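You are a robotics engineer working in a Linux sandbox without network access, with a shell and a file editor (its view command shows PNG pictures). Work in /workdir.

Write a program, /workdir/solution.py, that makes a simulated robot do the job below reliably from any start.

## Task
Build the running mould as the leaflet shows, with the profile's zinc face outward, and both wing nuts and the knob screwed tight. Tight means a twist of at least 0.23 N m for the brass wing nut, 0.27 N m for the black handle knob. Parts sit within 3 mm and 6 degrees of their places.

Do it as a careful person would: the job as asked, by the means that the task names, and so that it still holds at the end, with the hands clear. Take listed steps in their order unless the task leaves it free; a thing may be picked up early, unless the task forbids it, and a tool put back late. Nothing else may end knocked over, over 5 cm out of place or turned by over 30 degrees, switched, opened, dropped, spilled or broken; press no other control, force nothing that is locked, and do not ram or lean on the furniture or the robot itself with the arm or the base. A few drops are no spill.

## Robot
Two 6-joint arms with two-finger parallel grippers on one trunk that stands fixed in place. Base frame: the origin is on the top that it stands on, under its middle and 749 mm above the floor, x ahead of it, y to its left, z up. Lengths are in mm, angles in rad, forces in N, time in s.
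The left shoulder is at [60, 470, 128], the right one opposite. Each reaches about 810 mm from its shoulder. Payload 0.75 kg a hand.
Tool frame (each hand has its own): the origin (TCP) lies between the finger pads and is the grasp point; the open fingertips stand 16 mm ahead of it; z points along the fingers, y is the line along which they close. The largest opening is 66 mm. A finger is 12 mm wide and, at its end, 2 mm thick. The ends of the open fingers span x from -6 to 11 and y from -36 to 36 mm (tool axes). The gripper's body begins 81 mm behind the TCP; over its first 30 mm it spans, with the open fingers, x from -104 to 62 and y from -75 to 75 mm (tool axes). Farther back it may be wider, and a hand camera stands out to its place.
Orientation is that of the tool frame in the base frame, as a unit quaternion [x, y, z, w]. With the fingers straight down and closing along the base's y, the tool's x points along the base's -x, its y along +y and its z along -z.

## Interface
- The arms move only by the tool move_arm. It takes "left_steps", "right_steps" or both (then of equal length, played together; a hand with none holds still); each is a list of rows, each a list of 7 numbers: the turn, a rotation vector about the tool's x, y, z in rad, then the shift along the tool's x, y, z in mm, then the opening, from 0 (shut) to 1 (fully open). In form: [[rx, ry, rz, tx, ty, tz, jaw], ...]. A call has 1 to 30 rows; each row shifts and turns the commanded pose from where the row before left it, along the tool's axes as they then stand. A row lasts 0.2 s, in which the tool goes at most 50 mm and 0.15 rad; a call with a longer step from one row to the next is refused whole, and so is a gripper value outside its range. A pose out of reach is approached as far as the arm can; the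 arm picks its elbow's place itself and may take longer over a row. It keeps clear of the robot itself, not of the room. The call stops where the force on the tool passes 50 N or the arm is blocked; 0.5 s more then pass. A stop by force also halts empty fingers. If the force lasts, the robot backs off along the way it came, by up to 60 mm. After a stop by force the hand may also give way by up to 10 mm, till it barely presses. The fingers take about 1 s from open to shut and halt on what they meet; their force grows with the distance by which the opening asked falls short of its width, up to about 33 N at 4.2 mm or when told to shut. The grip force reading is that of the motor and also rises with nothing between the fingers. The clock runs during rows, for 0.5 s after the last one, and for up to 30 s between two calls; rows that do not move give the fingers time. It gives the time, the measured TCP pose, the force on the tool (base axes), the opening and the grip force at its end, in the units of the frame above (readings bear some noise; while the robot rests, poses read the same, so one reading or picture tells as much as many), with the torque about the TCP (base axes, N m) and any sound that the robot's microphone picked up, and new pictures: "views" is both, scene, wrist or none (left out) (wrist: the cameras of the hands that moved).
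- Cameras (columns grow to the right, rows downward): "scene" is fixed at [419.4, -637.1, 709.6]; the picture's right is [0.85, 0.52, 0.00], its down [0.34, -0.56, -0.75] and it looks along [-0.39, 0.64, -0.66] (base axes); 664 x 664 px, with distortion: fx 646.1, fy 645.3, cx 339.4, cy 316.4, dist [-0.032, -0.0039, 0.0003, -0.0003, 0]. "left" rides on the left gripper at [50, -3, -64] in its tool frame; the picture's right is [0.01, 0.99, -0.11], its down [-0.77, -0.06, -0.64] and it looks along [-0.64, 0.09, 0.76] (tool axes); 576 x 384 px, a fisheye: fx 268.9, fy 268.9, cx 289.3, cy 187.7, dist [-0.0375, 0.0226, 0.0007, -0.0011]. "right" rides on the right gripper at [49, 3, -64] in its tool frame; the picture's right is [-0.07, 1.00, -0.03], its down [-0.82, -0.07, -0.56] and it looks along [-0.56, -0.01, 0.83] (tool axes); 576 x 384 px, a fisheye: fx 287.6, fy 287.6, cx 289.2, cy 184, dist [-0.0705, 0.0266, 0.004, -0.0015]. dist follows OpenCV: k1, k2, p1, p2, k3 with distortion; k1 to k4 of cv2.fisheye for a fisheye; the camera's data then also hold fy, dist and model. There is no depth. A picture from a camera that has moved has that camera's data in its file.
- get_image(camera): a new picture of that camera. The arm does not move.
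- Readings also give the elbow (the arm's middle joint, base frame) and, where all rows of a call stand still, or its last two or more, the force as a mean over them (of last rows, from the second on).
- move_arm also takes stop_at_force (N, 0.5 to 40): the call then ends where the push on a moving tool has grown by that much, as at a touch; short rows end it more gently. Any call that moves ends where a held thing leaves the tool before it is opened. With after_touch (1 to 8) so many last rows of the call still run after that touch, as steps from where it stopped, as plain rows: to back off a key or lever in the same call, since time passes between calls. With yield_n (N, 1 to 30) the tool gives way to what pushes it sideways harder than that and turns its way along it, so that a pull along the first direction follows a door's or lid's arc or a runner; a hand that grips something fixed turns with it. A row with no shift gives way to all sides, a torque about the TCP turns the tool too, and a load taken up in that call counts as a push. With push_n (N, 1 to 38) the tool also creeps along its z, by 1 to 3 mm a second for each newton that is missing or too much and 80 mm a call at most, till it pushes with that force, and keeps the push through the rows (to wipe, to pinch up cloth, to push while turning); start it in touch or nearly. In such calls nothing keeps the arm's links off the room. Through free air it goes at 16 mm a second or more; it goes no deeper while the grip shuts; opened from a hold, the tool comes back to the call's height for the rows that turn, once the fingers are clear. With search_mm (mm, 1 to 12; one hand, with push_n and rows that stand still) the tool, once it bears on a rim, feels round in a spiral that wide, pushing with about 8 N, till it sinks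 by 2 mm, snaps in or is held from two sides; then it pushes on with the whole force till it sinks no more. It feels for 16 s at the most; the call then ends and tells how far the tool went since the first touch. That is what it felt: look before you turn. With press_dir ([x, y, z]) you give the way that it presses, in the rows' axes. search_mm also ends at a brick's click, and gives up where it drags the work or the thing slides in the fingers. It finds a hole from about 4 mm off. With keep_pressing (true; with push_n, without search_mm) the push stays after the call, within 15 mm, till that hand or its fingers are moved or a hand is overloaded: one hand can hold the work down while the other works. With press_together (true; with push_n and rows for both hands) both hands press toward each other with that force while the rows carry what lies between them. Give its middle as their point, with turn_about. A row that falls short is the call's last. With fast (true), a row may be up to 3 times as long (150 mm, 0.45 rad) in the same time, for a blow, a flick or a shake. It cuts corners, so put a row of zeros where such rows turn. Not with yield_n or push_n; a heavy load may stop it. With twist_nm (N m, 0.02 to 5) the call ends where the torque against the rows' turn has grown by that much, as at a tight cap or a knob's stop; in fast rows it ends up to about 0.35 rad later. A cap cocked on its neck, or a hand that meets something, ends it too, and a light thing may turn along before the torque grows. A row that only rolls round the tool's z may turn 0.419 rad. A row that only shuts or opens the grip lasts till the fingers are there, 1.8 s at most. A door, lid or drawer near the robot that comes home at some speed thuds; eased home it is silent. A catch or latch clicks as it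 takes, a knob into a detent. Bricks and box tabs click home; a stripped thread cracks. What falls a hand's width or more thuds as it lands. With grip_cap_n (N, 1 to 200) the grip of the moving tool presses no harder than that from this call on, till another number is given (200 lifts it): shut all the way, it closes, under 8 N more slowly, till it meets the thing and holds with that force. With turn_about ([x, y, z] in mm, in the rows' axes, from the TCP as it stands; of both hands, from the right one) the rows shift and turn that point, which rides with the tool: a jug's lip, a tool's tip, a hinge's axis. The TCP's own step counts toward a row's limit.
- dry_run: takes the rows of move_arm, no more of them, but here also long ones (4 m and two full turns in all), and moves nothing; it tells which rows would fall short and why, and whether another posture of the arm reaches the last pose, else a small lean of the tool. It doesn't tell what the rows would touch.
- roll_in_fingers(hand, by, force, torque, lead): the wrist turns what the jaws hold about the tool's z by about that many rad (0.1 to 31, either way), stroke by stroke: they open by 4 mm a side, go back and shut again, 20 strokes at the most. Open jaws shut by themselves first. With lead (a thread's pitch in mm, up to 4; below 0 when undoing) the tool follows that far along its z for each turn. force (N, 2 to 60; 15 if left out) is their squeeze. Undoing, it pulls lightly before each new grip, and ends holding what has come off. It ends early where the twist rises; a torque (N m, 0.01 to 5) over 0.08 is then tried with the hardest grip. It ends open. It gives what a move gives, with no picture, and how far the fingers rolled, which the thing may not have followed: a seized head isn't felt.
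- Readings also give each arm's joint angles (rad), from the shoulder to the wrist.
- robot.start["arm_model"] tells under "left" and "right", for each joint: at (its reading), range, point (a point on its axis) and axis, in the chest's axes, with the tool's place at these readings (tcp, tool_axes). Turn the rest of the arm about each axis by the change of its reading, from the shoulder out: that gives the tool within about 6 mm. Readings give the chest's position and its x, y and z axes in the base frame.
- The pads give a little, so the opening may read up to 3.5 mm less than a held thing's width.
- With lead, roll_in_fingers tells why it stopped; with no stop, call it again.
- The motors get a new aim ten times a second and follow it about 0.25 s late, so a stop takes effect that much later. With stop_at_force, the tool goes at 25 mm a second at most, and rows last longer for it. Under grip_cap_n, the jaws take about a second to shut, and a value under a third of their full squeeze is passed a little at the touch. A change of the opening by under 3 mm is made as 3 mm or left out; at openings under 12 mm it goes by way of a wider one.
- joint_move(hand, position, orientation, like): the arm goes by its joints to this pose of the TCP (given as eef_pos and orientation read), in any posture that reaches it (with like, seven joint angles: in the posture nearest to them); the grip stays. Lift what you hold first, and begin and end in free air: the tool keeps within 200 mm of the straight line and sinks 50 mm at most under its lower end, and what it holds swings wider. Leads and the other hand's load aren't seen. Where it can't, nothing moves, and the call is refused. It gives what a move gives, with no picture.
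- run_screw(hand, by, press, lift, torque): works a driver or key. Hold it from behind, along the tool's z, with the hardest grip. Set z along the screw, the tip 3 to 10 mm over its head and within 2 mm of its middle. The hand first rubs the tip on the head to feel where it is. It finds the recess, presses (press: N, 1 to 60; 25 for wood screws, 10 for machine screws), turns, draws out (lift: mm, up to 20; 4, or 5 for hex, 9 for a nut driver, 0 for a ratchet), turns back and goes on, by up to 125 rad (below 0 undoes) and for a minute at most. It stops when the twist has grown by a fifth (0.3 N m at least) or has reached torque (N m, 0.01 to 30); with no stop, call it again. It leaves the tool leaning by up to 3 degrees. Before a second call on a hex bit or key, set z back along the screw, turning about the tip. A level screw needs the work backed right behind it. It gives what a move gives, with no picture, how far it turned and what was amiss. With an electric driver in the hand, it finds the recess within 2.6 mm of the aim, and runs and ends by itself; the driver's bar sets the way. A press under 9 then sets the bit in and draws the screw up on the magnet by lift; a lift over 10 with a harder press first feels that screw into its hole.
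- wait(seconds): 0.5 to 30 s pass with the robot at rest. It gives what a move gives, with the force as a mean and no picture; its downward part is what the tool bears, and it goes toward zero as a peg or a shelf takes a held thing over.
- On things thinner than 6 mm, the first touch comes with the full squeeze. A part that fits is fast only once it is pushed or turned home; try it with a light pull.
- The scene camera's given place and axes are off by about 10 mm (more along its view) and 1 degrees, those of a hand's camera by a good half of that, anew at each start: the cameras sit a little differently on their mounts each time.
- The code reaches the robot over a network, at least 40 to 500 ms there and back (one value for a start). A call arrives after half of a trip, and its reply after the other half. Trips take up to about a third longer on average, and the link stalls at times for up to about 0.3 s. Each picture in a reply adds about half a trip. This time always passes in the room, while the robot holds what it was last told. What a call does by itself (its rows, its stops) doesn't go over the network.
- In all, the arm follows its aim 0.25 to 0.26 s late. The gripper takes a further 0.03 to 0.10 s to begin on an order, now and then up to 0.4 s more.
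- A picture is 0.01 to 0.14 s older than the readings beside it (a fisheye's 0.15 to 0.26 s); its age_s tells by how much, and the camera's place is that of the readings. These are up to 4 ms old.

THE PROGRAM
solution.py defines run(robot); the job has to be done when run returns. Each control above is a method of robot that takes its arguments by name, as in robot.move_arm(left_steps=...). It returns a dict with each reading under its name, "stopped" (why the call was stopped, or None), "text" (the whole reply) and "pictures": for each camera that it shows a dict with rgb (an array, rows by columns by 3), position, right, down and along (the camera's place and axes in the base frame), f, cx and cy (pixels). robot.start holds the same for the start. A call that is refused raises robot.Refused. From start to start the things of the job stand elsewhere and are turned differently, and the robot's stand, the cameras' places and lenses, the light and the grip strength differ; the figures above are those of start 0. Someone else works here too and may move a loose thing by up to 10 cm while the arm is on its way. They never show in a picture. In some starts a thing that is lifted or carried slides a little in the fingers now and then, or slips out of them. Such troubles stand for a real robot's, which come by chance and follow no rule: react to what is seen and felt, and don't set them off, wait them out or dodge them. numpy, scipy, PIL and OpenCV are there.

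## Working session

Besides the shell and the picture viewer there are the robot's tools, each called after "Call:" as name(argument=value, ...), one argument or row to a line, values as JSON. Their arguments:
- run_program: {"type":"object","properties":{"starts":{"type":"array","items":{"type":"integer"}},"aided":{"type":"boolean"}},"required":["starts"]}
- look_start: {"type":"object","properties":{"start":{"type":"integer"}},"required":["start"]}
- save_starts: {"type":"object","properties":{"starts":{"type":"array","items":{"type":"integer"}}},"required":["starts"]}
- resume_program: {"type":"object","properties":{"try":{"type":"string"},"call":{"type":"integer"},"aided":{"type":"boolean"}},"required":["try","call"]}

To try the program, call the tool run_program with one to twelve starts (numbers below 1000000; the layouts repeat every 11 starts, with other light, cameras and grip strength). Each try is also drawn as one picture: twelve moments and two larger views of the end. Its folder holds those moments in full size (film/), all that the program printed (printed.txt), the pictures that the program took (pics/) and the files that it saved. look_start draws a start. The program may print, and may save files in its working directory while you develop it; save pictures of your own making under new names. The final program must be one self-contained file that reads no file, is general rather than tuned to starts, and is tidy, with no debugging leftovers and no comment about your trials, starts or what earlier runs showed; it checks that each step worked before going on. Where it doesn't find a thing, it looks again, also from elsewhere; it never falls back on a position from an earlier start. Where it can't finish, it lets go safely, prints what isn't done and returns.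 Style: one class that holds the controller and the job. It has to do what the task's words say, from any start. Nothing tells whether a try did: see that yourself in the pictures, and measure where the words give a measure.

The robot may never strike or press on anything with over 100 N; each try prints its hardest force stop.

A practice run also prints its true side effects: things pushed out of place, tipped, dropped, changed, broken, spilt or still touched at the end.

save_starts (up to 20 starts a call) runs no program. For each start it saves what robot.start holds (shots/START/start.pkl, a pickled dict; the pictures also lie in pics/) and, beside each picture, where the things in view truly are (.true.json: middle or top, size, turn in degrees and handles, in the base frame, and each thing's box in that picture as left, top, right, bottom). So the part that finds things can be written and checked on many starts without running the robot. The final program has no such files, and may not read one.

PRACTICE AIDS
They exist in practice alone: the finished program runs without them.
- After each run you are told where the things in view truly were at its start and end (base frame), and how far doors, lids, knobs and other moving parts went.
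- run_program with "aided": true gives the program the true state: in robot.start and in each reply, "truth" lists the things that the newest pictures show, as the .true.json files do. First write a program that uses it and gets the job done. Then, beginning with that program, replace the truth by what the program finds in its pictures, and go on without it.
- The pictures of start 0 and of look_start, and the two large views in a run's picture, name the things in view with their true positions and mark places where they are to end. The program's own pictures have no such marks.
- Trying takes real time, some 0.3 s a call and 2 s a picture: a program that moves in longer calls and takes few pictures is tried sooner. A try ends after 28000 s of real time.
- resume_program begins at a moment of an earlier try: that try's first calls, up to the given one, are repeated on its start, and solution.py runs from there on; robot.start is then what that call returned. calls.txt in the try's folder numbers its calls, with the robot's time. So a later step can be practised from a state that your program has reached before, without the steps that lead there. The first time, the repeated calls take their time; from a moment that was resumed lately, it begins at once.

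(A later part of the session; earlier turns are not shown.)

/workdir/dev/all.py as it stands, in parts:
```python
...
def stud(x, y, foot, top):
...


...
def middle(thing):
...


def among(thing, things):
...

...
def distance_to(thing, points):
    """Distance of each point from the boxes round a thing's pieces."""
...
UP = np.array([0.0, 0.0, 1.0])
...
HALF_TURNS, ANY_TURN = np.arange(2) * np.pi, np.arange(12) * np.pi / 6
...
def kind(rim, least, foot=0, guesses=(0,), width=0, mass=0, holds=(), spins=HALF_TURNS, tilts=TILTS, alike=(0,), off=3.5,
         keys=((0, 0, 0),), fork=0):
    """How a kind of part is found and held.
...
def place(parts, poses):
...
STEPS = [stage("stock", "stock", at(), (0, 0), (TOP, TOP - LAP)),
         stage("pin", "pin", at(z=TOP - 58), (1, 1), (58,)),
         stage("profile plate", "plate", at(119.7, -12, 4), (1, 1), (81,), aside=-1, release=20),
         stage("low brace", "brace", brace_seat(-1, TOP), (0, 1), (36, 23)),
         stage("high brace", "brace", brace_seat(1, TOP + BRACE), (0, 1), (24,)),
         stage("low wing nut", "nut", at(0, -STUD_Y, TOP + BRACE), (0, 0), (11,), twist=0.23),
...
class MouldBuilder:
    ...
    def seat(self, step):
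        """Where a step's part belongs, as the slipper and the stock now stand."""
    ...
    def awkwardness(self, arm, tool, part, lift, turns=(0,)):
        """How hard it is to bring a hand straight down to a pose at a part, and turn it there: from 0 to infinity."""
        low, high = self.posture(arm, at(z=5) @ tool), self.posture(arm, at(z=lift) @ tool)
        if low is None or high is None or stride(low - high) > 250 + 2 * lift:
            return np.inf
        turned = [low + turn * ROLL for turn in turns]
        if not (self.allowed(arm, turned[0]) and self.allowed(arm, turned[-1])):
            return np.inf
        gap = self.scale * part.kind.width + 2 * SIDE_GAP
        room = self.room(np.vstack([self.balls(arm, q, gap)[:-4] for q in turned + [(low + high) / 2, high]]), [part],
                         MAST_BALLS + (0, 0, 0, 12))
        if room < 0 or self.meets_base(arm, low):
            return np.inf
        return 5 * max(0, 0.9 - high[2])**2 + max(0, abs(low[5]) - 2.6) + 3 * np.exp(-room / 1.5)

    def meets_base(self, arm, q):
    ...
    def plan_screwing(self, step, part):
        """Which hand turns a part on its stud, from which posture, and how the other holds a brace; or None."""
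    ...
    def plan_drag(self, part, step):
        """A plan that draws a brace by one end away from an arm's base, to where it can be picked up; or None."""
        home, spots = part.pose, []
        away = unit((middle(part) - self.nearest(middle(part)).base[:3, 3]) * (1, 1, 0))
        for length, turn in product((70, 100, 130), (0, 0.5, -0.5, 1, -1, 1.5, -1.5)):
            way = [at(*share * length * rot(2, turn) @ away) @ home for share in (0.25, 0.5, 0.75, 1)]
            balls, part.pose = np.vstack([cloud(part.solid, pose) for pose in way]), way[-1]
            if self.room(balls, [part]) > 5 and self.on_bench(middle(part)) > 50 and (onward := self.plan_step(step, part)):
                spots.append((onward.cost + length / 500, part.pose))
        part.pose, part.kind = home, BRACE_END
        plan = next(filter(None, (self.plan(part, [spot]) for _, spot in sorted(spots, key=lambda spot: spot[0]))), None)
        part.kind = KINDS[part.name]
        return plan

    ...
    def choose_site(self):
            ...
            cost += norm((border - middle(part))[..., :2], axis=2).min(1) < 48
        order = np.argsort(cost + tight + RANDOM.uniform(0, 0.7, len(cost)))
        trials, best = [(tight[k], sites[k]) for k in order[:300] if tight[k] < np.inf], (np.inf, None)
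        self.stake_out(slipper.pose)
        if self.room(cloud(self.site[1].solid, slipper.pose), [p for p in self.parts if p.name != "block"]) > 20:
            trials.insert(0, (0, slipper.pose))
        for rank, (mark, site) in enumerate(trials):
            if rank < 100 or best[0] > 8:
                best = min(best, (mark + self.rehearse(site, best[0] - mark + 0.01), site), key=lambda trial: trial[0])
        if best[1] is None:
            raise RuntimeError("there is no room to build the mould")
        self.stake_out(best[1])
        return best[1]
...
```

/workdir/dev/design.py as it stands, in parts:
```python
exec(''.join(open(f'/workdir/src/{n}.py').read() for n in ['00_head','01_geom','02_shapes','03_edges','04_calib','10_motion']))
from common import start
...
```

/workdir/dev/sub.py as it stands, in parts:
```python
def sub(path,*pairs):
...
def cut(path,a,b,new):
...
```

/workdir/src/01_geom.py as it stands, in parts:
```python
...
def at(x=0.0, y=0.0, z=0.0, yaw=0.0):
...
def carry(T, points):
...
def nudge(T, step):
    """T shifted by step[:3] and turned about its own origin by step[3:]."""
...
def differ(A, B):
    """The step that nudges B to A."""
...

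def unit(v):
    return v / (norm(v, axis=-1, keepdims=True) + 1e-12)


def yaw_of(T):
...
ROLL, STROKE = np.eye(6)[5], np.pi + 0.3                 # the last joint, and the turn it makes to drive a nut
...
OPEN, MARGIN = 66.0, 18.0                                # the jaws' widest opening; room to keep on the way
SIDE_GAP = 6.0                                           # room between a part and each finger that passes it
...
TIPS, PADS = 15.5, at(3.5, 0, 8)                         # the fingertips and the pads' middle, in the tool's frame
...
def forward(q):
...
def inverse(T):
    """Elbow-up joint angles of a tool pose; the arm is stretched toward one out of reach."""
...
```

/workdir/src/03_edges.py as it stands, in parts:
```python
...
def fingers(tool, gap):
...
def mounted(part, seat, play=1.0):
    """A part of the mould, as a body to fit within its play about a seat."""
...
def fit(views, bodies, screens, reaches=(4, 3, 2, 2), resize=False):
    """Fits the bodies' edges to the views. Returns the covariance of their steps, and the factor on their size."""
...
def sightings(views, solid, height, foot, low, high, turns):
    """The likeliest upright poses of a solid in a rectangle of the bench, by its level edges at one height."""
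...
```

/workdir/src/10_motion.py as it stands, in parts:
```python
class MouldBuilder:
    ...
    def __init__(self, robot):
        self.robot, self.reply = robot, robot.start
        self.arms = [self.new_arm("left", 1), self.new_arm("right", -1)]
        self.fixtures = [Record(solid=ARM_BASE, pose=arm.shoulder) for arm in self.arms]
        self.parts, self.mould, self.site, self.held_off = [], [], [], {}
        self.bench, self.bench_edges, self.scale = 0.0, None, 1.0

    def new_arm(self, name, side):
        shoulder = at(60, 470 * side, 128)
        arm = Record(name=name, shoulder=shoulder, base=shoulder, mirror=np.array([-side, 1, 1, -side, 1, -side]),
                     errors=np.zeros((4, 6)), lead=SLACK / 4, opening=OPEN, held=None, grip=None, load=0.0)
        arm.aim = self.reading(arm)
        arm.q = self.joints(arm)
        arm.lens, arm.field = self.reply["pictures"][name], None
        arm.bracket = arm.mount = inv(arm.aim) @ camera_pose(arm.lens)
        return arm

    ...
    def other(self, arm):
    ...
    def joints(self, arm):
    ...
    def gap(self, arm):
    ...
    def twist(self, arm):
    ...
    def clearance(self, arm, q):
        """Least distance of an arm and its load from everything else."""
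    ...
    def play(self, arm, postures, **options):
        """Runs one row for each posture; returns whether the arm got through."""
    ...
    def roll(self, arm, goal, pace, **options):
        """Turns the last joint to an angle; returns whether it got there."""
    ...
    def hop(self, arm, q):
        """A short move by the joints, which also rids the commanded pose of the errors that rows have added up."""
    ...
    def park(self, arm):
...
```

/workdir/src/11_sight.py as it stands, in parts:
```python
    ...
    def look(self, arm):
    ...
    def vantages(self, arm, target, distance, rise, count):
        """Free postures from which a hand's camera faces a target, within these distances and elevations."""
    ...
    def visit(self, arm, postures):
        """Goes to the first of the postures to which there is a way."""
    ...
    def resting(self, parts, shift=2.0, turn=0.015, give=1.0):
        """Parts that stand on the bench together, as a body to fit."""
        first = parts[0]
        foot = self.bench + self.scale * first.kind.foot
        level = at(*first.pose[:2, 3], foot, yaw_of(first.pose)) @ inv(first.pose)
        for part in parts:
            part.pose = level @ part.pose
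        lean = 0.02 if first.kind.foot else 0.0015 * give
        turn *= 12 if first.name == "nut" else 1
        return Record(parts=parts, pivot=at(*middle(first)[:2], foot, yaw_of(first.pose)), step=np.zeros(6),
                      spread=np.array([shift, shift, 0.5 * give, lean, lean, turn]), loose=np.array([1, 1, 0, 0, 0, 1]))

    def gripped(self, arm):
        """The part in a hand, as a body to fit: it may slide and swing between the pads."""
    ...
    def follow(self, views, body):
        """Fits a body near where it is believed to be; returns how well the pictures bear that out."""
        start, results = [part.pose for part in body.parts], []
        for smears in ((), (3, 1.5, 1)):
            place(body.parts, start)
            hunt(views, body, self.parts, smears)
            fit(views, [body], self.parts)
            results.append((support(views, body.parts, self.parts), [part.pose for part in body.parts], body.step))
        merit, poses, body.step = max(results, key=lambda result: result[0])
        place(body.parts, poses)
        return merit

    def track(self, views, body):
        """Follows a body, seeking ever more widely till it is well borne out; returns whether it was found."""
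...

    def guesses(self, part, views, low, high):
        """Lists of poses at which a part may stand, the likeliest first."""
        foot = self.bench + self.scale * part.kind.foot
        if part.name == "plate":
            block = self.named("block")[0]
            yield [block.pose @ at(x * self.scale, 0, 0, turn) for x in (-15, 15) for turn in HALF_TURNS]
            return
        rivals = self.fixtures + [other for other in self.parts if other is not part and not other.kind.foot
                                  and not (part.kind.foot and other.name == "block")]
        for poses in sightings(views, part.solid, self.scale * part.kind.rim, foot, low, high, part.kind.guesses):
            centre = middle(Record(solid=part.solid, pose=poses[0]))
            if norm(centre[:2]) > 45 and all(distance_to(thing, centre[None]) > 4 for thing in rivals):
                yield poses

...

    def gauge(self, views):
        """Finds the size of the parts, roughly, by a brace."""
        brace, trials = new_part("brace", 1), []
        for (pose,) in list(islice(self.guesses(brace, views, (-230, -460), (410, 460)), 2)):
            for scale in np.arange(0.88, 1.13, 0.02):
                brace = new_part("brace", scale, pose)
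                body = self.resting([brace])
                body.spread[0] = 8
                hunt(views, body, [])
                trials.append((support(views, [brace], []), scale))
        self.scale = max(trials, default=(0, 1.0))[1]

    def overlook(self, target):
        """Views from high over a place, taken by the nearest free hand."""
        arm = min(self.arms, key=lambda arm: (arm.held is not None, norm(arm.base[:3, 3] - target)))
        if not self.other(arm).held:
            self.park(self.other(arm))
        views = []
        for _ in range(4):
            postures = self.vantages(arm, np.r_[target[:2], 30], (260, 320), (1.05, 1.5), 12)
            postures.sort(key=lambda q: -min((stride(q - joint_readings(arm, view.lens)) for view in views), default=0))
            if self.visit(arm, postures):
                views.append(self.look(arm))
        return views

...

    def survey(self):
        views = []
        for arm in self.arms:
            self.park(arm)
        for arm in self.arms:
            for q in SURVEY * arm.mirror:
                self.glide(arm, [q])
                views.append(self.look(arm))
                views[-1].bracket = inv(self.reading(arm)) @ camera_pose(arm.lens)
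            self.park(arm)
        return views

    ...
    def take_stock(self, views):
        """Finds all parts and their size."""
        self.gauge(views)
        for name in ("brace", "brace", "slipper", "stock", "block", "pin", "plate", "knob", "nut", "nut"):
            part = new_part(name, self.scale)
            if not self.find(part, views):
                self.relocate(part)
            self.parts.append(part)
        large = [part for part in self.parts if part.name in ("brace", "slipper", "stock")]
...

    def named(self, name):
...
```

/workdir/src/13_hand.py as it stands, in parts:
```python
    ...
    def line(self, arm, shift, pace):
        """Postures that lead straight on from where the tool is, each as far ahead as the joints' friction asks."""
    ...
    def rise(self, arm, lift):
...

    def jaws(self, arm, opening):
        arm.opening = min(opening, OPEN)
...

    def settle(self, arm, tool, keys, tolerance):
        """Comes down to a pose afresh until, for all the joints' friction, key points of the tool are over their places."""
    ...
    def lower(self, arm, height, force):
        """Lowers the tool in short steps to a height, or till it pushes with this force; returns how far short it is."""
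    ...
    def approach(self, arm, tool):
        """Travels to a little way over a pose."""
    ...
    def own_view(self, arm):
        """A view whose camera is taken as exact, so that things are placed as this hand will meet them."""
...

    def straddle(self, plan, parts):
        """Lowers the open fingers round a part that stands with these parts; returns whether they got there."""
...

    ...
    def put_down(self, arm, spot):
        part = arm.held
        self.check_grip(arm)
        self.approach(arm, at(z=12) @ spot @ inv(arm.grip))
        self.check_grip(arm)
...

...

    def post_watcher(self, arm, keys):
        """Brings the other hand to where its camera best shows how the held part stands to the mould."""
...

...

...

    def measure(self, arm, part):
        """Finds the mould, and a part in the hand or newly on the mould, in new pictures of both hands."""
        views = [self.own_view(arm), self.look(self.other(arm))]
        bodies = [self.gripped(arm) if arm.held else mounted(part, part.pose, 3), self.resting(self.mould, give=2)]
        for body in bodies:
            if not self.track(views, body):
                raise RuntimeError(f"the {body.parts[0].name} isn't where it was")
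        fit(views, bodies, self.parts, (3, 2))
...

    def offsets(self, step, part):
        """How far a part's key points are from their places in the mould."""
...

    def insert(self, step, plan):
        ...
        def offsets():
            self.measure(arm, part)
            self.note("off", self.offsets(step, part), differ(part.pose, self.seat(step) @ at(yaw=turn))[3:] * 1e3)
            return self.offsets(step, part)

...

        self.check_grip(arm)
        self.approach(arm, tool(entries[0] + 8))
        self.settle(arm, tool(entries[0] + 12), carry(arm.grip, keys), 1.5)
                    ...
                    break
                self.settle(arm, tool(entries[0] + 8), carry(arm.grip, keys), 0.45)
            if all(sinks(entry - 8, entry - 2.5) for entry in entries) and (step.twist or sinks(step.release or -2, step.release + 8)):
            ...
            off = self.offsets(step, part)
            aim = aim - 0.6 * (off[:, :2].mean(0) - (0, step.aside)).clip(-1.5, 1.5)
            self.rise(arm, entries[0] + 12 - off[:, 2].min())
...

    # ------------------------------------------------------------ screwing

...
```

View /workdir/start0/pics/000_scene.png

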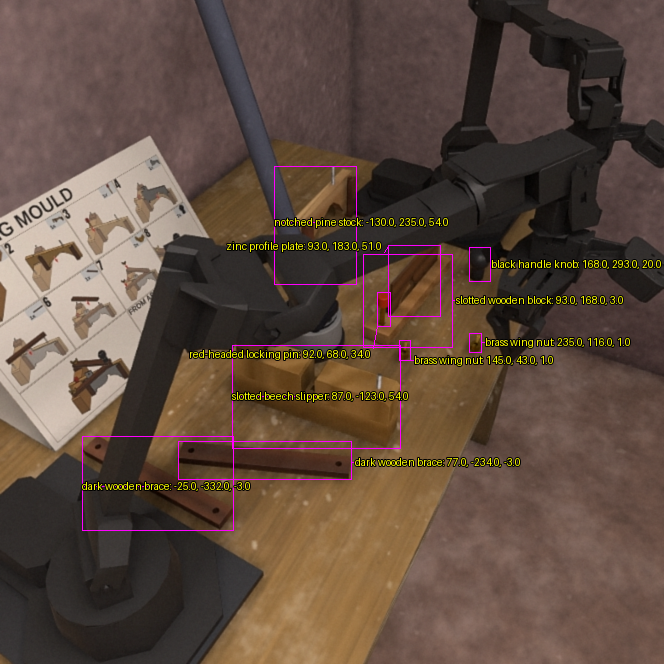

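```bash
cd /workdir && cat dev/sub.py dev/h.py dev/det.py dev/ins.py dev/v.py dev/r2.py; ls runs | tail -30; df -h /workdir | tail -1; du -sh runs
```

```text
def sub(path,*pairs):
    path='/workdir/src/'+path+'.py' if '/' not in path else path
    s=open(path).read()
    for a,b in zip(pairs[::2],pairs[1::2]):
        assert s.count(a)==1,(s.count(a),a)
        s=s.replace(a,b)
    open(path,'w').write(s)
def cut(path,a,b,new):
    s=open('/workdir/src/'+path+'.py').read();i=s.index(a);j=s.index(b) if b else len(s);open('/workdir/src/'+path+'.py','w').write(s[:i]+new+s[j:])
import glob,pickle,time,os,sys
exec(compile(''.join(open(f).read() for f in sorted(glob.glob('/workdir/src/*.py'))),'/workdir/dev/all.py','exec'))
open('/workdir/dev/all.py','w').write(''.join(open(f).read() for f in sorted(glob.glob('/workdir/src/*.py'))))
from common import tile
from lay import things
from PIL import Image
def raw(f):
    d,V=pickle.load(open(f,'rb'));m=MouldBuilder.__new__(MouldBuilder);m.__dict__=d;return m,V
def load(s): return raw(f'/workdir/dev/cal{s}.pkl')
def truth(s):
    out=[]
    for t in things(s):
        k=[k for k in list(SHAPES)+['leaflet'] if t['name'].endswith(k)][0];out.append((k,at(*t['centre'][:2],t['foot_top_z'][0],np.radians(t['yaw'])),t['size']))
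    sc=[z[0]/268 for k,p,z in out if k=='stock'][0]
    return [(k,p@at(-92.5*sc,7*sc) if k=='stock' else p) for k,p,z in out],sc
exec(open('/workdir/dev/dbg.py').read())
MouldBuilder.note=lambda m,*a:None
def snap(run,n):
    f=sorted(glob.glob(f'/workdir/runs/{run}/v_{n}_*.pkl'),key=os.path.getmtime)[0];m,V=raw(f)
    for v in V: prepare(v)
    for p in m.parts: p.kind=KINDS[p.name];p.solid=resized(SHAPES[p.name],m.scale)
    return m,V,f.split('_')[-1][:-4]
from h import *
def ready(s):
    m,V=load(s);m.bench_edges=ConvexHull(m.marks).equations
    for v in V: v.gap=66;v.balls=MAST_BALLS;v.screens=list(m.fixtures);v.doubt=np.repeat([.1,.0003],3);prepare(v);v.arm.lens=v.lens;v.arm.field=None
    m.fixtures.append(Record(solid=LEAFLET,pose=leaflet_foot(V,m.bench)@LEAFLET_LEAN));return m,V
if __name__=='__main__':
  hook('follow',lambda m,r,V,b:print('%.2f'%r,end=' '));hook('find',lambda m,r,p,*a:print(p.name+('' if r else ' LOST'),end='; '));MouldBuilder.relocate=lambda m,p:0
  for s in map(int,sys.argv[1:]):
    m,V=ready(s);T,sc=truth(s);t=time.time();hook('gauge',lambda m,r,V:setattr(m,'g',m.scale));m.take_stock(V)
    print('\n#',s,'%.0fs scale %.3f %.3f %.3f'%(time.time()-t,m.g,m.scale,sc),' '.join('%s %.0f/%.0f'%(p.name,*min((norm(p.pose[:2,3]-q[:2,3]),min(abs(np.degrees(wrap(yaw_of(p.pose)-yaw_of(q)+a))) for a in (HALF_TURNS if p.name in('brace','nut','block') else [0]))*(p.name not in('pin','knob'))) for k,q in T if k==p.name)) for p in m.parts))
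    pickle.dump((m.__dict__,0),open(f'found{s}.pkl','wb'))
import re,glob,sys,numpy as np
for d in sorted(glob.glob('/workdir/runs/%s_*'%sys.argv[1])):
    try: L=open(d+'/log.txt').read().split('\n')
    except: continue
    part=None;prev=None;low=False;out=[];first=False
    for l in L:
        w=l.split()
        if len(w)<2: continue
        if w[1]=='take': part=w[2];prev=None;low=False;out.append('\n   '+part+'/%d:'%float(w[6]))
        if w[1] in('lower','enter'): low=True
        if w[1]=='settle': first=True;low=False
        if w[1]=='off':
            o=np.array(re.search(r'\[(.*?)\]',l).group(1).split(),float).reshape(-1,3)
            if low and first and prev is not None:
                k=np.linalg.norm(o[:,:2],axis=1).argmax();out.append('(%.1f,%.1f)>(%.1f,%.1f) dz%.0f'%(*prev[k,:2],*o[k,:2],prev[:,2].max()-o[:,2].max()));first=False
            elif not low: out.append('.')
            prev=o;low=False
    print(d.split('_')[-1],' '.join(out).replace('\n   ',' |'))
from h import *
ims=[]
for n in sys.argv[2:]:
    m,V,name=snap(sys.argv[1],n)
    ims+=[draw(v,m.parts,1.25) for v in V]
tile(ims,2,'a.png')
def run(robot):
    m=restore(robot,'/workdir/runs/024_start1/ck_670.pkl')
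    try:
        p=max(m.named('nut'),key=lambda p:p.pose[2,3]);m.screw(STEPS[5],p);print(m.offsets(STEPS[5],p));m.mould.append(p)
        m.mount(STEPS[6]);m.mount(STEPS[7])
    except Exception:
        import traceback;t=traceback.format_exc();print(t.splitlines()[-1]);open('err.txt','w').write(t)
011_start4
012_start4
013_start4
014_start4
015_start4
016_start4
017_start4
018_start4
019_start4
020_start9
021_start9
022_start4
023_start1
023_start2
024_start1
024_start2
025_start1
026_start11
026_start12
026_start13
026_start14
026_start15
026_start16
026_start17
026_start18
026_start19
026_start20
026_start21
027_start11
028_start11
/dev/vda        252G  7.6G   74G  10% /
5.7G	runs
```

```bash
cd /workdir && grep -h " tight " runs/026_*/log.txt | cut -c1-220; ls runs/026_start12 | grep -v "^v_" | head -30; tail -c 1500 runs/026_start12/printed.txt
```

```text
  872 tight 14.30 0.14 [0.0 2.8 3.4 3.1 3.3 3.8 3.4 3.9 3.2 3.9 4.2 4.1 4.3 4.5 4.1 4.5 4.4 4.5 4.7] [123.2 16.1 103.4]
  1077 tight 17.50 0.12 [0.0 3.9 4.4 4.3 4.3 4.0 4.3 4.2 4.8] [231.7 110.4 104.5]
  1255 tight 33.90 0.17 [0.0 -1.5 1.1 2.4 2.2 2.1 2.2 2.4 2.6 2.2 2.4 1.8 2.4 2.4 2.4 2.1 2.5 2.6 2.5 2.9 2.4 2.9 2.8 2.6 2.9] [261.0 -34.1 92.8]
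  1280 tight 33.90 0.18 [0.0 -2.7 1.7 3.9 4.1 5.0 5.2 5.0 4.9 4.9 4.3 4.3 5.2 4.8 5.0 4.8 4.8 4.7 5.7] [261.1 -34.1 92.8]
  873 tight 14.80 0.15 [0.0 1.7 2.3 2.8 2.3 2.8 3.4 3.2 2.8 3.1 2.4 2.7 4.7] [116.4 33.5 108.6]
  1030 tight 14.80 0.09 [0.0 3.3 4.4 3.9 3.8 4.8] [116.4 38.5 108.4]
  1207 tight 34.60 0.16 [0.0 -0.7 2.4 2.2 2.4 2.9 2.7 2.6 3.3 3.7 3.5 3.6 3.5 3.9 3.9 4.1 4.1 3.9 4.1 3.6 4.6 4.7 4.8 4.7 5.3] [185.2 -81.6 108.7]
  690 tight 14.30 0.11 [0.0 1.2 4.0 4.1 4.0 4.3 4.8] [311.6 -67.1 103.9]
  890 tight 14.30 0.11 [0.0 2.9 3.2 3.4 3.6 4.2 4.1 3.7 3.9 4.1 4.4 4.2 4.3 4.9] [311.2 -66.6 104.2]
  1053 tight 33.30 0.15 [0.0 -2.2 2.4 3.0 2.5 3.0 2.5 3.1 3.0 3.0 3.0 3.3 2.8 2.7 2.9 3.1 3.4 3.4 2.9 3.3 2.8 3.1 3.2 3.2 3.3] [175.1 -21.7 94.4]
  1065 tight 33.30 0.15 [0.0 -1.5 0.5 3.0 5.2 5.4] [175.5 -21.3 94.5]
  1011 tight 15.20 0.14 [0.0 1.9 4.2 3.9 4.4 4.5 4.4 4.8] [98.5 31.7 107.3]
  1212 tight 15.10 0.14 [0.0 2.5 3.3 3.4 3.0 3.5 3.0 3.3 3.8 4.2 4.0 3.4 4.3 4.4 3.9 4.4 4.4 4.2 4.3 4.5 4.5 4.8] [98.1 36.0 107.4]
  773 tight 14.20 0.14 [0.0 2.4 3.6 3.8 3.5 3.5 3.8 4.1 3.7 4.0 4.2 4.4 4.6 4.2 4.9] [225.5 63.5 105.6]
  940 tight 14.60 0.15 [0.0 2.3 3.7 3.9 3.4 3.7 4.0 3.7 4.1 4.0 3.6 4.3 4.2 4.6] [226.4 63.2 105.5]
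calls.txt
ck_1088.pkl
ck_1135.pkl
ck_1142.pkl
ck_1291.pkl
ck_210.pkl
ck_277.pkl
ck_284.pkl
ck_332.pkl
ck_339.pkl
ck_549.pkl
ck_556.pkl
ck_621.pkl
ck_628.pkl
ck_690.pkl
ck_697.pkl
ck_751.pkl
ck_758.pkl
ck_883.pkl
ck_92.pkl
ck_963.pkl
ck_970.pkl
film
film.png
log.txt
pics
printed.txt
solution.py
done
```

```bash
cd /workdir && cp -r src src_ctx5 && cd dev && python3 - <<'EOF'
from sub import *
sub('10_motion',
'''        self.parts, self.mould, self.site, self.held_off = [], [], [], {}
''','''        self.parts, self.mould, self.site, self.held_off, self.errand = [], [], [], {}, None
''',
'''opening=OPEN, held=None, grip=None, load=0.0)''','''opening=OPEN, held=None, grip=None, load=0.0, mishaps=[])''')
sub('12_plan',
'''        return 5 * max(0, 0.9 - high[2])**2 + max(0, abs(low[5]) - 2.6) + 3 * np.exp(-room / 1.5)
''','''        mishaps = sum(norm(differ(tool, pose) / np.repeat([130, 0.15], 3)) < 1 for pose in arm.mishaps)
        return 5 * max(0, 0.9 - high[2])**2 + max(0, abs(low[5]) - 2.6) + 3 * np.exp(-room / 1.5) + 0.5 * mishaps
''')
cut('11_sight','    def guesses(self','    def gauge(self','''    def guesses(self, parts, views, low, high):
        """Lists of poses at which the first of these parts may stand, the likeliest first."""
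        part = parts[0]
        foot = self.bench + self.scale * part.kind.foot
        if part.name == "plate":
            block = self.named("block")[0]
            yield [block.pose @ at(x * self.scale, 0, 0, turn) for x in (-15, 15) for turn in HALF_TURNS]
            return
        rivals = self.fixtures + [other for other in self.parts if not among(other, parts) and not other.kind.foot
                                  and not (part.kind.foot and other.name == "block")]
        for poses in sightings(views, part.solid, self.scale * part.kind.rim, foot, low, high, part.kind.guesses):
            centre = middle(Record(solid=part.solid, pose=poses[0]))
            if norm(centre[:2]) > 45 and all(distance_to(thing, centre[None]) > 4 for thing in rivals):
                yield poses

    def find(self, parts, views, low=(-230, -460), high=(410, 460)):
        """Seeks parts that stand together in a rectangle of the bench; returns whether they are there."""
        best, least = (-1, [part.pose for part in parts]), parts[0].kind.least
        for poses in islice(self.guesses(parts, views, low, high), 6):
            near = sorted(views, key=lambda view: norm(view.T[:2, 3] - poses[0][:2, 3]))[:12]
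            for pose in poses:
                place(parts, [pose @ inv(parts[0].pose) @ part.pose for part in parts])
                best = max(best, (self.follow(near, self.resting(parts)), [part.pose for part in parts]), key=first)
            if best[0] > 1.4 * least:
                break
        place(parts, best[1])
        return best[0] > least

''')
sub('11_sight','self.guesses(brace, views','self.guesses([brace], views',
'merit, poses, body.step = max(results, key=lambda result: result[0])','merit, poses, body.step = max(results, key=first)',
'''        first = parts[0]
        foot = self.bench + self.scale * first.kind.foot
        level = at(*first.pose[:2, 3], foot, yaw_of(first.pose)) @ inv(first.pose)
        for part in parts:
            part.pose = level @ part.pose
        lean = 0.02 if first.kind.foot else 0.0015 * give
        turn *= 12 if first.name == "nut" else 1
        return Record(parts=parts, pivot=at(*middle(first)[:2], foot, yaw_of(first.pose)), step=np.zeros(6),
''','''        base = parts[0]
        foot = self.bench + self.scale * base.kind.foot
        level = at(*base.pose[:2, 3], foot, yaw_of(base.pose)) @ inv(base.pose)
        place(parts, [level @ part.pose for part in parts])
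        lean = 0.02 if base.kind.foot else 0.0015 * give
        turn *= 12 if base.name == "nut" else 1
        return Record(parts=parts, pivot=at(*middle(base)[:2], foot, yaw_of(base.pose)), step=np.zeros(6),
''',
'''            if not self.find(part, views):
                self.relocate(part)
''','''            if not self.find([part], views):
                self.relocate([part])
''')
cut('11_sight','    def overlook(self','    def survey(self','''    def overlook(self, target, distance=(260, 320), rise=(1.05, 1.5)):
        """Views of a place from several sides, taken by the nearest free hand."""
        arm = min(self.arms, key=lambda arm: (arm.held is not None, norm(arm.base[:3, 3] - target)))
        self.park(self.other(arm))
        views = []
        for _ in range(4):
            postures = self.vantages(arm, target, distance, rise, 12)
            postures.sort(key=lambda q: -min((norm((arm.base @ forward(q) @ arm.mount - view.T)[:3, 3]) for view in views), default=0))
            if self.visit(arm, postures):
                views.append(self.look(arm))
        return views

    def relocate(self, parts):
        """Looks for parts that may have been moved together: where they were, round that place, all over the bench."""
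        centre = middle(parts[0])[:2]
        views = self.overlook(np.r_[centre, 30])
        if not (self.follow(views, self.resting(parts)) > 1.2 * parts[0].kind.least
                or self.find(parts, views, centre - 270, centre + 270) or self.find(parts, self.survey())):
            raise RuntimeError(f"the {parts[0].name} is nowhere to be seen")

''')
sub('01_geom','''def unit(v):''','''def first(pair):
    return pair[0]


def unit(v):''')
sub('12_plan','sorted(spots, key=lambda spot: spot[0]))','sorted(spots, key=first))','site), key=lambda trial: trial[0])','site), key=first)')

cut('13_hand','    def straddle(self','    def post_watcher(self','''    def company(self, part):
        """A part, after those on which it stands."""
        spots = carry(part.pose, part.solid.spots)
        for hosts in (self.mould, self.named("block") if part.kind.foot else []):
            if any(distance_to(host, spots).min() < 3 for host in hosts):
                return hosts + [part] * (not among(part, hosts))
        return [part]

    def straddle(self, plan, parts):
        """Lowers the open fingers round a part that stands with these parts."""
        arm, part = plan.arm, plan.part
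        clear = at(z=min(38, part.solid.high[2] - carry(plan.grasp, (0, 0, TIPS))[2] + 8))
        arm.opening = OPEN
        self.approach(arm, clear @ part.pose @ plan.grasp)
        for tolerance in (1.5, 0.6):
            if not self.track([self.own_view(arm)], self.resting(parts, give=2)):
                raise RuntimeError(f"the {part.name} isn't where it was")
            self.settle(arm, clear @ part.pose @ plan.grasp, [(0, 0, TIPS)], tolerance)
        self.jaws(arm, self.scale * part.kind.width + 2 * (abs(inv(plan.grasp)[1, 3]) + SIDE_GAP))
        if self.lower(arm, (part.pose @ plan.grasp)[2, 3], 6) > 4:
            raise RuntimeError(f"the fingers don't get round the {part.name}")

    def shut_on(self, arm, part):
        self.jaws(arm, 0)
        self.note("grip", self.gap(arm), self.scale * part.kind.width, self.reply[arm.name + "_grip_force"])
        if not -5 < self.gap(arm) - self.scale * part.kind.width < 2:
            raise RuntimeError(f"the fingers don't hold the {part.name}")

    def take(self, plan):
        """Picks a part up."""
        arm, part, parts = plan.arm, plan.part, self.company(plan.part)
        self.errand = plan
        self.park(self.other(arm))
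        self.straddle(plan, parts)
        self.shut_on(arm, part)
        slid, plan.home = differ(inv(self.tool(arm)) @ part.pose @ plan.grasp, at()) * (1, 0, 1, 0, 1, 0), part.pose
        arm.held, arm.grip, arm.load = part, nudge(at(), slid) @ inv(plan.grasp), part.kind.mass * self.scale**3
        self.withdraw(arm)
        self.check_grip(arm)

    def holding(self, arm):
        """Whether a part is still in the hand; it is taken to be where the hand is."""
        if arm.held:
            arm.held.pose = self.tool(arm) @ arm.grip
            if self.gap(arm) < max(0.8, self.scale * arm.held.kind.width - 5):
                arm.held, arm.load = None, 0.0
        return arm.held is not None

    def check_grip(self, arm):
        """Finds how the part lies in the fingers."""
        if not self.holding(arm):
            raise RuntimeError("the part has slipped out of the fingers")
        self.track([self.own_view(arm)], self.gripped(arm))
        arm.grip = inv(self.tool(arm)) @ arm.held.pose

    def let_go(self, arm):
        self.holding(arm)
        self.jaws(arm, self.gap(arm) + 2 * SIDE_GAP + 3)
        arm.held, arm.load = None, 0.0
        self.withdraw(arm)
        self.jaws(arm, OPEN)

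    def put_down(self, arm, spot):
        """Sets the held part down; returns whether it stands there."""
        part = arm.held
        self.approach(arm, at(z=12) @ spot @ inv(arm.grip))
        self.check_grip(arm)
        tool = spot @ inv(arm.grip)
        self.settle(arm, at(z=12 + 4 * part.kind.foot) @ tool, [(0, 0, TIPS)], 1.0)
        self.lower(arm, tool[2, 3] - 4, 6)
        self.let_go(arm)
        return self.track([self.look(arm)], self.resting([part]))

    def drag(self, plan):
        """Slides a part along the bench; returns whether it got to its place."""
        arm, part = plan.arm, plan.part
        self.errand = plan
        self.park(self.other(arm))
        self.straddle(plan, [part])
        self.shut_on(arm, part)
        self.rise(arm, 6)
        self.play(arm, self.line(arm, (plan.seat - part.pose @ at(y=plan.grasp[1, 3]))[:3, 3], 6))
        part.pose = plan.seat
        self.let_go(arm)
        return self.track([self.look(arm)], self.resting([part]))

''')
sub('13_hand','''    def jaws(self, arm, opening):''','''    def withdraw(self, arm):
        """Raises a hand till it and its load are clear of what they were between."""
        way = self.line(arm, 105 * UP, 14.9)
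        self.rise(arm, next((15 * k for k in range(3, 8) if self.clearance(arm, way[k - 1]) > 3), 45))

    def jaws(self, arm, opening):''')
cut('13_hand','    def measure(self','    def offsets(self','''    def measure(self, views, body):
        """Finds the mould, and a part in the hand or newly on the mould; returns whether the views show both."""
        bodies = [body, self.resting(self.mould, give=2)]
        if not all(self.track(views, body) for body in bodies):
            return False
        fit(views, bodies, self.parts, (3, 2))
        seats = [self.mould[0].pose] + [self.seat(step) for step in STEPS]
        fit(views, bodies[:1] + list(map(mounted, self.mould, seats)), self.parts, (2, 2))
        return True

''')
sub('13_hand','''            self.measure(arm, part)
            self.note("off"''','''            views = [self.own_view(arm), self.look(self.other(arm))]
            if not (self.holding(arm) and self.measure(views, self.gripped(arm))):
                raise RuntimeError(f"the {step.name} doesn't show over the mould")
            arm.grip = inv(self.tool(arm)) @ part.pose
            self.note("off"''',
'''        self.check_grip(arm)
        self.approach(arm, tool(entries[0] + 8))''','''        self.approach(arm, tool(entries[0] + 8))''',
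'self.settle(arm, tool(entries[0] + 8), carry','self.settle(arm, tool(entries[0] + 6), carry',
'aim = aim - 0.6 *','aim = aim - 0.3 *')
cut('13_hand','    # ------------------------------------------------------------ screwing',None,'''    def sits(self, step, part, views, loose=True):
        """Whether the views show a part on its seat or, if it is yet to be screwed down, on its stud."""
        trials, height = [], self.offsets(step, part)[:, 2].mean()
        for part.pose in [at(z=-drop) @ part.pose for drop in np.linspace(height, 0, 1 + int(abs(height) / 4))]:
            trials.append((self.follow(views, mounted(part, part.pose, 2)) - 0.01 * len(trials), part.pose))
        part.pose = max(trials, key=first)[1]
        found = self.measure(views, mounted(part, part.pose, 2))
        self.note("sits", found, self.offsets(step, part))
        return found and self.in_place(step, part, loose)

    def in_place(self, step, part, loose=True):
        off = self.offsets(step, part)
        return norm(off[:, :2], axis=1).max() < 3 and abs(off[:, 2]).max() < (self.scale * step.entries[0] - 1 if loose and step.twist else 2.7)

    def confirm(self, arm, step, part, loose=True):
        """Whether a part that a hand has just left sits right: seen from where the hands are, or else from all round."""
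        return (self.sits(step, part, [self.own_view(arm), self.look(self.other(arm))], loose)
                or self.sits(step, part, self.overlook(middle(part), (130, 200), (0.5, 1.1)), loose))

    def press(self, plan):
        """Pushes a part that has stuck on its way down with the shut fingertips."""
        arm, tool = plan.arm, plan.part.pose @ plan.grasp
        self.park(self.other(arm))
        self.approach(arm, at(z=35) @ tool)
        self.jaws(arm, 0)
        self.settle(arm, at(z=35) @ tool, [(0, 0, TIPS)], 1.0)
        self.lower(arm, tool[2, 3] - 15, 14)
        self.let_go(arm)

    # ------------------------------------------------------------ screwing

    def tighten(self, arm, end, idle, twist):
        """Turns on with the hardest grip, a little at a time; returns whether the part bore well over this twist."""
        self.jaws(arm, 0)
        borne = [0, 0]
        while arm.q[5] < end and min(borne[-2:]) < 1.8 * twist and borne[-1] < 3 * twist:
            self.roll(arm, arm.q[5] + (0.012 if len(borne) < 6 else 0.03), 0.05)
            borne.append(self.twist(arm) - idle)
        self.note("tight", self.gap(arm), float(idle), np.array(borne) * 10, self.tool(self.other(arm))[:3, 3])
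        return np.mean(borne[-2:]) > 1.6 * twist

    def run_down(self, arm, part, start, twist):
        """Turns a part stroke by stroke, each from the same posture, till it is tight; returns whether it is."""
        self.jaws(arm, OPEN - 10)
        self.roll(arm, arm.q[5] + 0.1, 0.05)
        idle, stops = [self.twist(arm)], 0
        while len(idle) < 30 and stops < 4:
            self.jaws(arm, self.scale * part.kind.width + part.kind.fork)
            if self.roll(arm, start[5] + STROKE, 0.12, twist_nm=0.2):
                self.note("stroke", self.tool(arm)[:3, 3] - (arm.base @ forward(start))[:3, 3], self.gap(arm), self.twist(arm), np.array(self.reply[arm.name + "_ft_force"]), self.tool(self.other(arm))[:3, 3], self.reply["t"])
                idle.append(self.twist(arm))
            elif self.tighten(arm, start[5] + STROKE + 0.2, np.median(idle), twist):
                return True
            else:
                stops += 1
            self.jaws(arm, OPEN - 10)
            self.roll(arm, start[5], 0.39)
            arm.q = arm.q + 0.5 * (start - self.joints(arm)) * (1 - ROLL)
        return False

    def screw(self, step, part):
        """Screws a part down its stud while the other hand holds the mould by a brace."""
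        plan = self.plan_screwing(step, part)
        if plan is None:
            raise RuntimeError(f"the hands have no room to screw the {step.name}")
        arm, helper = plan.arm, plan.hold.arm
        self.note("screwing", arm.name, plan.cost, plan.hold.grasp[:3, 3], np.degrees(np.arccos(-plan.hold.grasp[2, 2])))
        start = self.seat(step) @ plan.start
        ahead = (yaw_of(start) - yaw_of(part.pose)) % np.pi * (part.name == "nut")
        fork = Record(arm=arm, part=part, grasp=inv(part.pose) @ start @ at(yaw=ahead))
        self.park(arm)
        self.straddle(plan.hold, self.mould + [part])
        self.shut_on(helper, plan.hold.part)
        self.straddle(fork, self.mould + [part])
        self.hop(arm, self.joints(arm))
        tight = self.run_down(arm, part, inverse(inv(arm.base) @ self.seat(step) @ plan.start), step.twist)
        part.pose = at(*self.seat(step)[:3, 3] + 6 * UP, yaw_of(self.tool(arm)) + 0.5)
        self.jaws(arm, OPEN - 20)
        self.let_go(arm)
        self.let_go(helper)
        if not (self.confirm(arm, step, part, loose=False) and tight):
            raise RuntimeError(f"the {step.name} isn't screwed tight")

''')
EOF
cd /workdir && grep -n "def line" -A8 src/13_hand.py; grep -h "stroke" runs/026_start12/log.txt | tail -16 | cut -c1-120
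```

```text
3:    def line(self, arm, shift, pace):
4-        """Postures that lead straight on from where the tool is, each as far ahead as the joints' friction asks."""
5-        start, lead = self.tool(arm), -np.sign(shift[2]) * PITCH * arm.lead
6-        return [inverse(inv(arm.base) @ at(*point) @ start) + lead
7-                for point in np.linspace(0, shift, 2 + int(norm(shift) / pace))[1:]]
8-
9-    def rise(self, arm, lift):
10-        self.play(arm, self.line(arm, lift * UP, 6))
11-
  1060 stroke [-0.3 0.1 0.8] 17.80 0.09 [0.3 0.2 -0.6] [232.0 110.6 104.5] 1740.20
  1064 stroke [-1.5 0.0 -0.2] 17.50 0.10 [0.8 4.9 -0.5] [231.9 110.7 104.5] 1755.50
  1178 stroke [-0.2 -0.8 -2.0] 31.80 0.16 [-0.1 -1.0 -1.0] [261.2 -34.6 93.0] 1915.50
  1182 stroke [-0.2 -0.5 -1.8] 31.80 0.20 [0.7 -2.7 0.3] [261.2 -34.6 93.0] 1928.70
  1186 stroke [0.7 -0.9 -1.3] 32.20 0.15 [1.6 -5.2 -0.7] [261.2 -34.6 93.0] 1941.00
  1190 stroke [0.5 -1.1 -1.4] 32.20 0.15 [4.1 -8.4 0.0] [261.2 -34.6 93.0] 1953.40
  1194 stroke [0.1 -0.2 -1.8] 32.50 0.18 [1.5 -3.7 0.0] [261.2 -34.5 93.0] 1966.60
  1198 stroke [-0.3 0.1 -0.1] 33.20 0.13 [-2.2 1.9 -1.4] [261.0 -34.2 93.0] 1980.90
  1202 stroke [-0.3 -0.2 -0.2] 33.60 0.20 [0.9 -5.9 0.1] [261.1 -34.3 92.9] 1996.50
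  1206 stroke [0.3 0.2 -0.3] 33.60 0.18 [0.3 -1.4 -0.6] [261.1 -34.3 93.0] 2009.60
  1210 stroke [-0.1 0.2 -0.1] 33.60 0.14 [0.4 -1.2 0.6] [261.1 -34.2 93.0] 2023.20
  1214 stroke [-0.0 0.2 0.5] 33.90 0.20 [1.4 -3.5 -0.5] [261.0 -34.2 93.0] 2037.20
  1218 stroke [-0.5 0.5 0.6] 33.90 0.18 [-2.0 1.3 0.2] [261.1 -34.2 92.9] 2053.10
  1222 stroke [-0.1 0.0 1.2] 34.30 0.18 [-1.2 0.0 -0.3] [261.1 -34.2 92.9] 2068.40
  1226 stroke [-0.0 0.0 1.0] 34.30 0.14 [-1.0 0.9 0.1] [261.1 -34.3 92.9] 2083.30
  1257 stroke [0.4 0.4 0.8] 34.30 0.60 [0.8 -2.8 3.5] [261.1 -34.2 92.8] 2124.20
```

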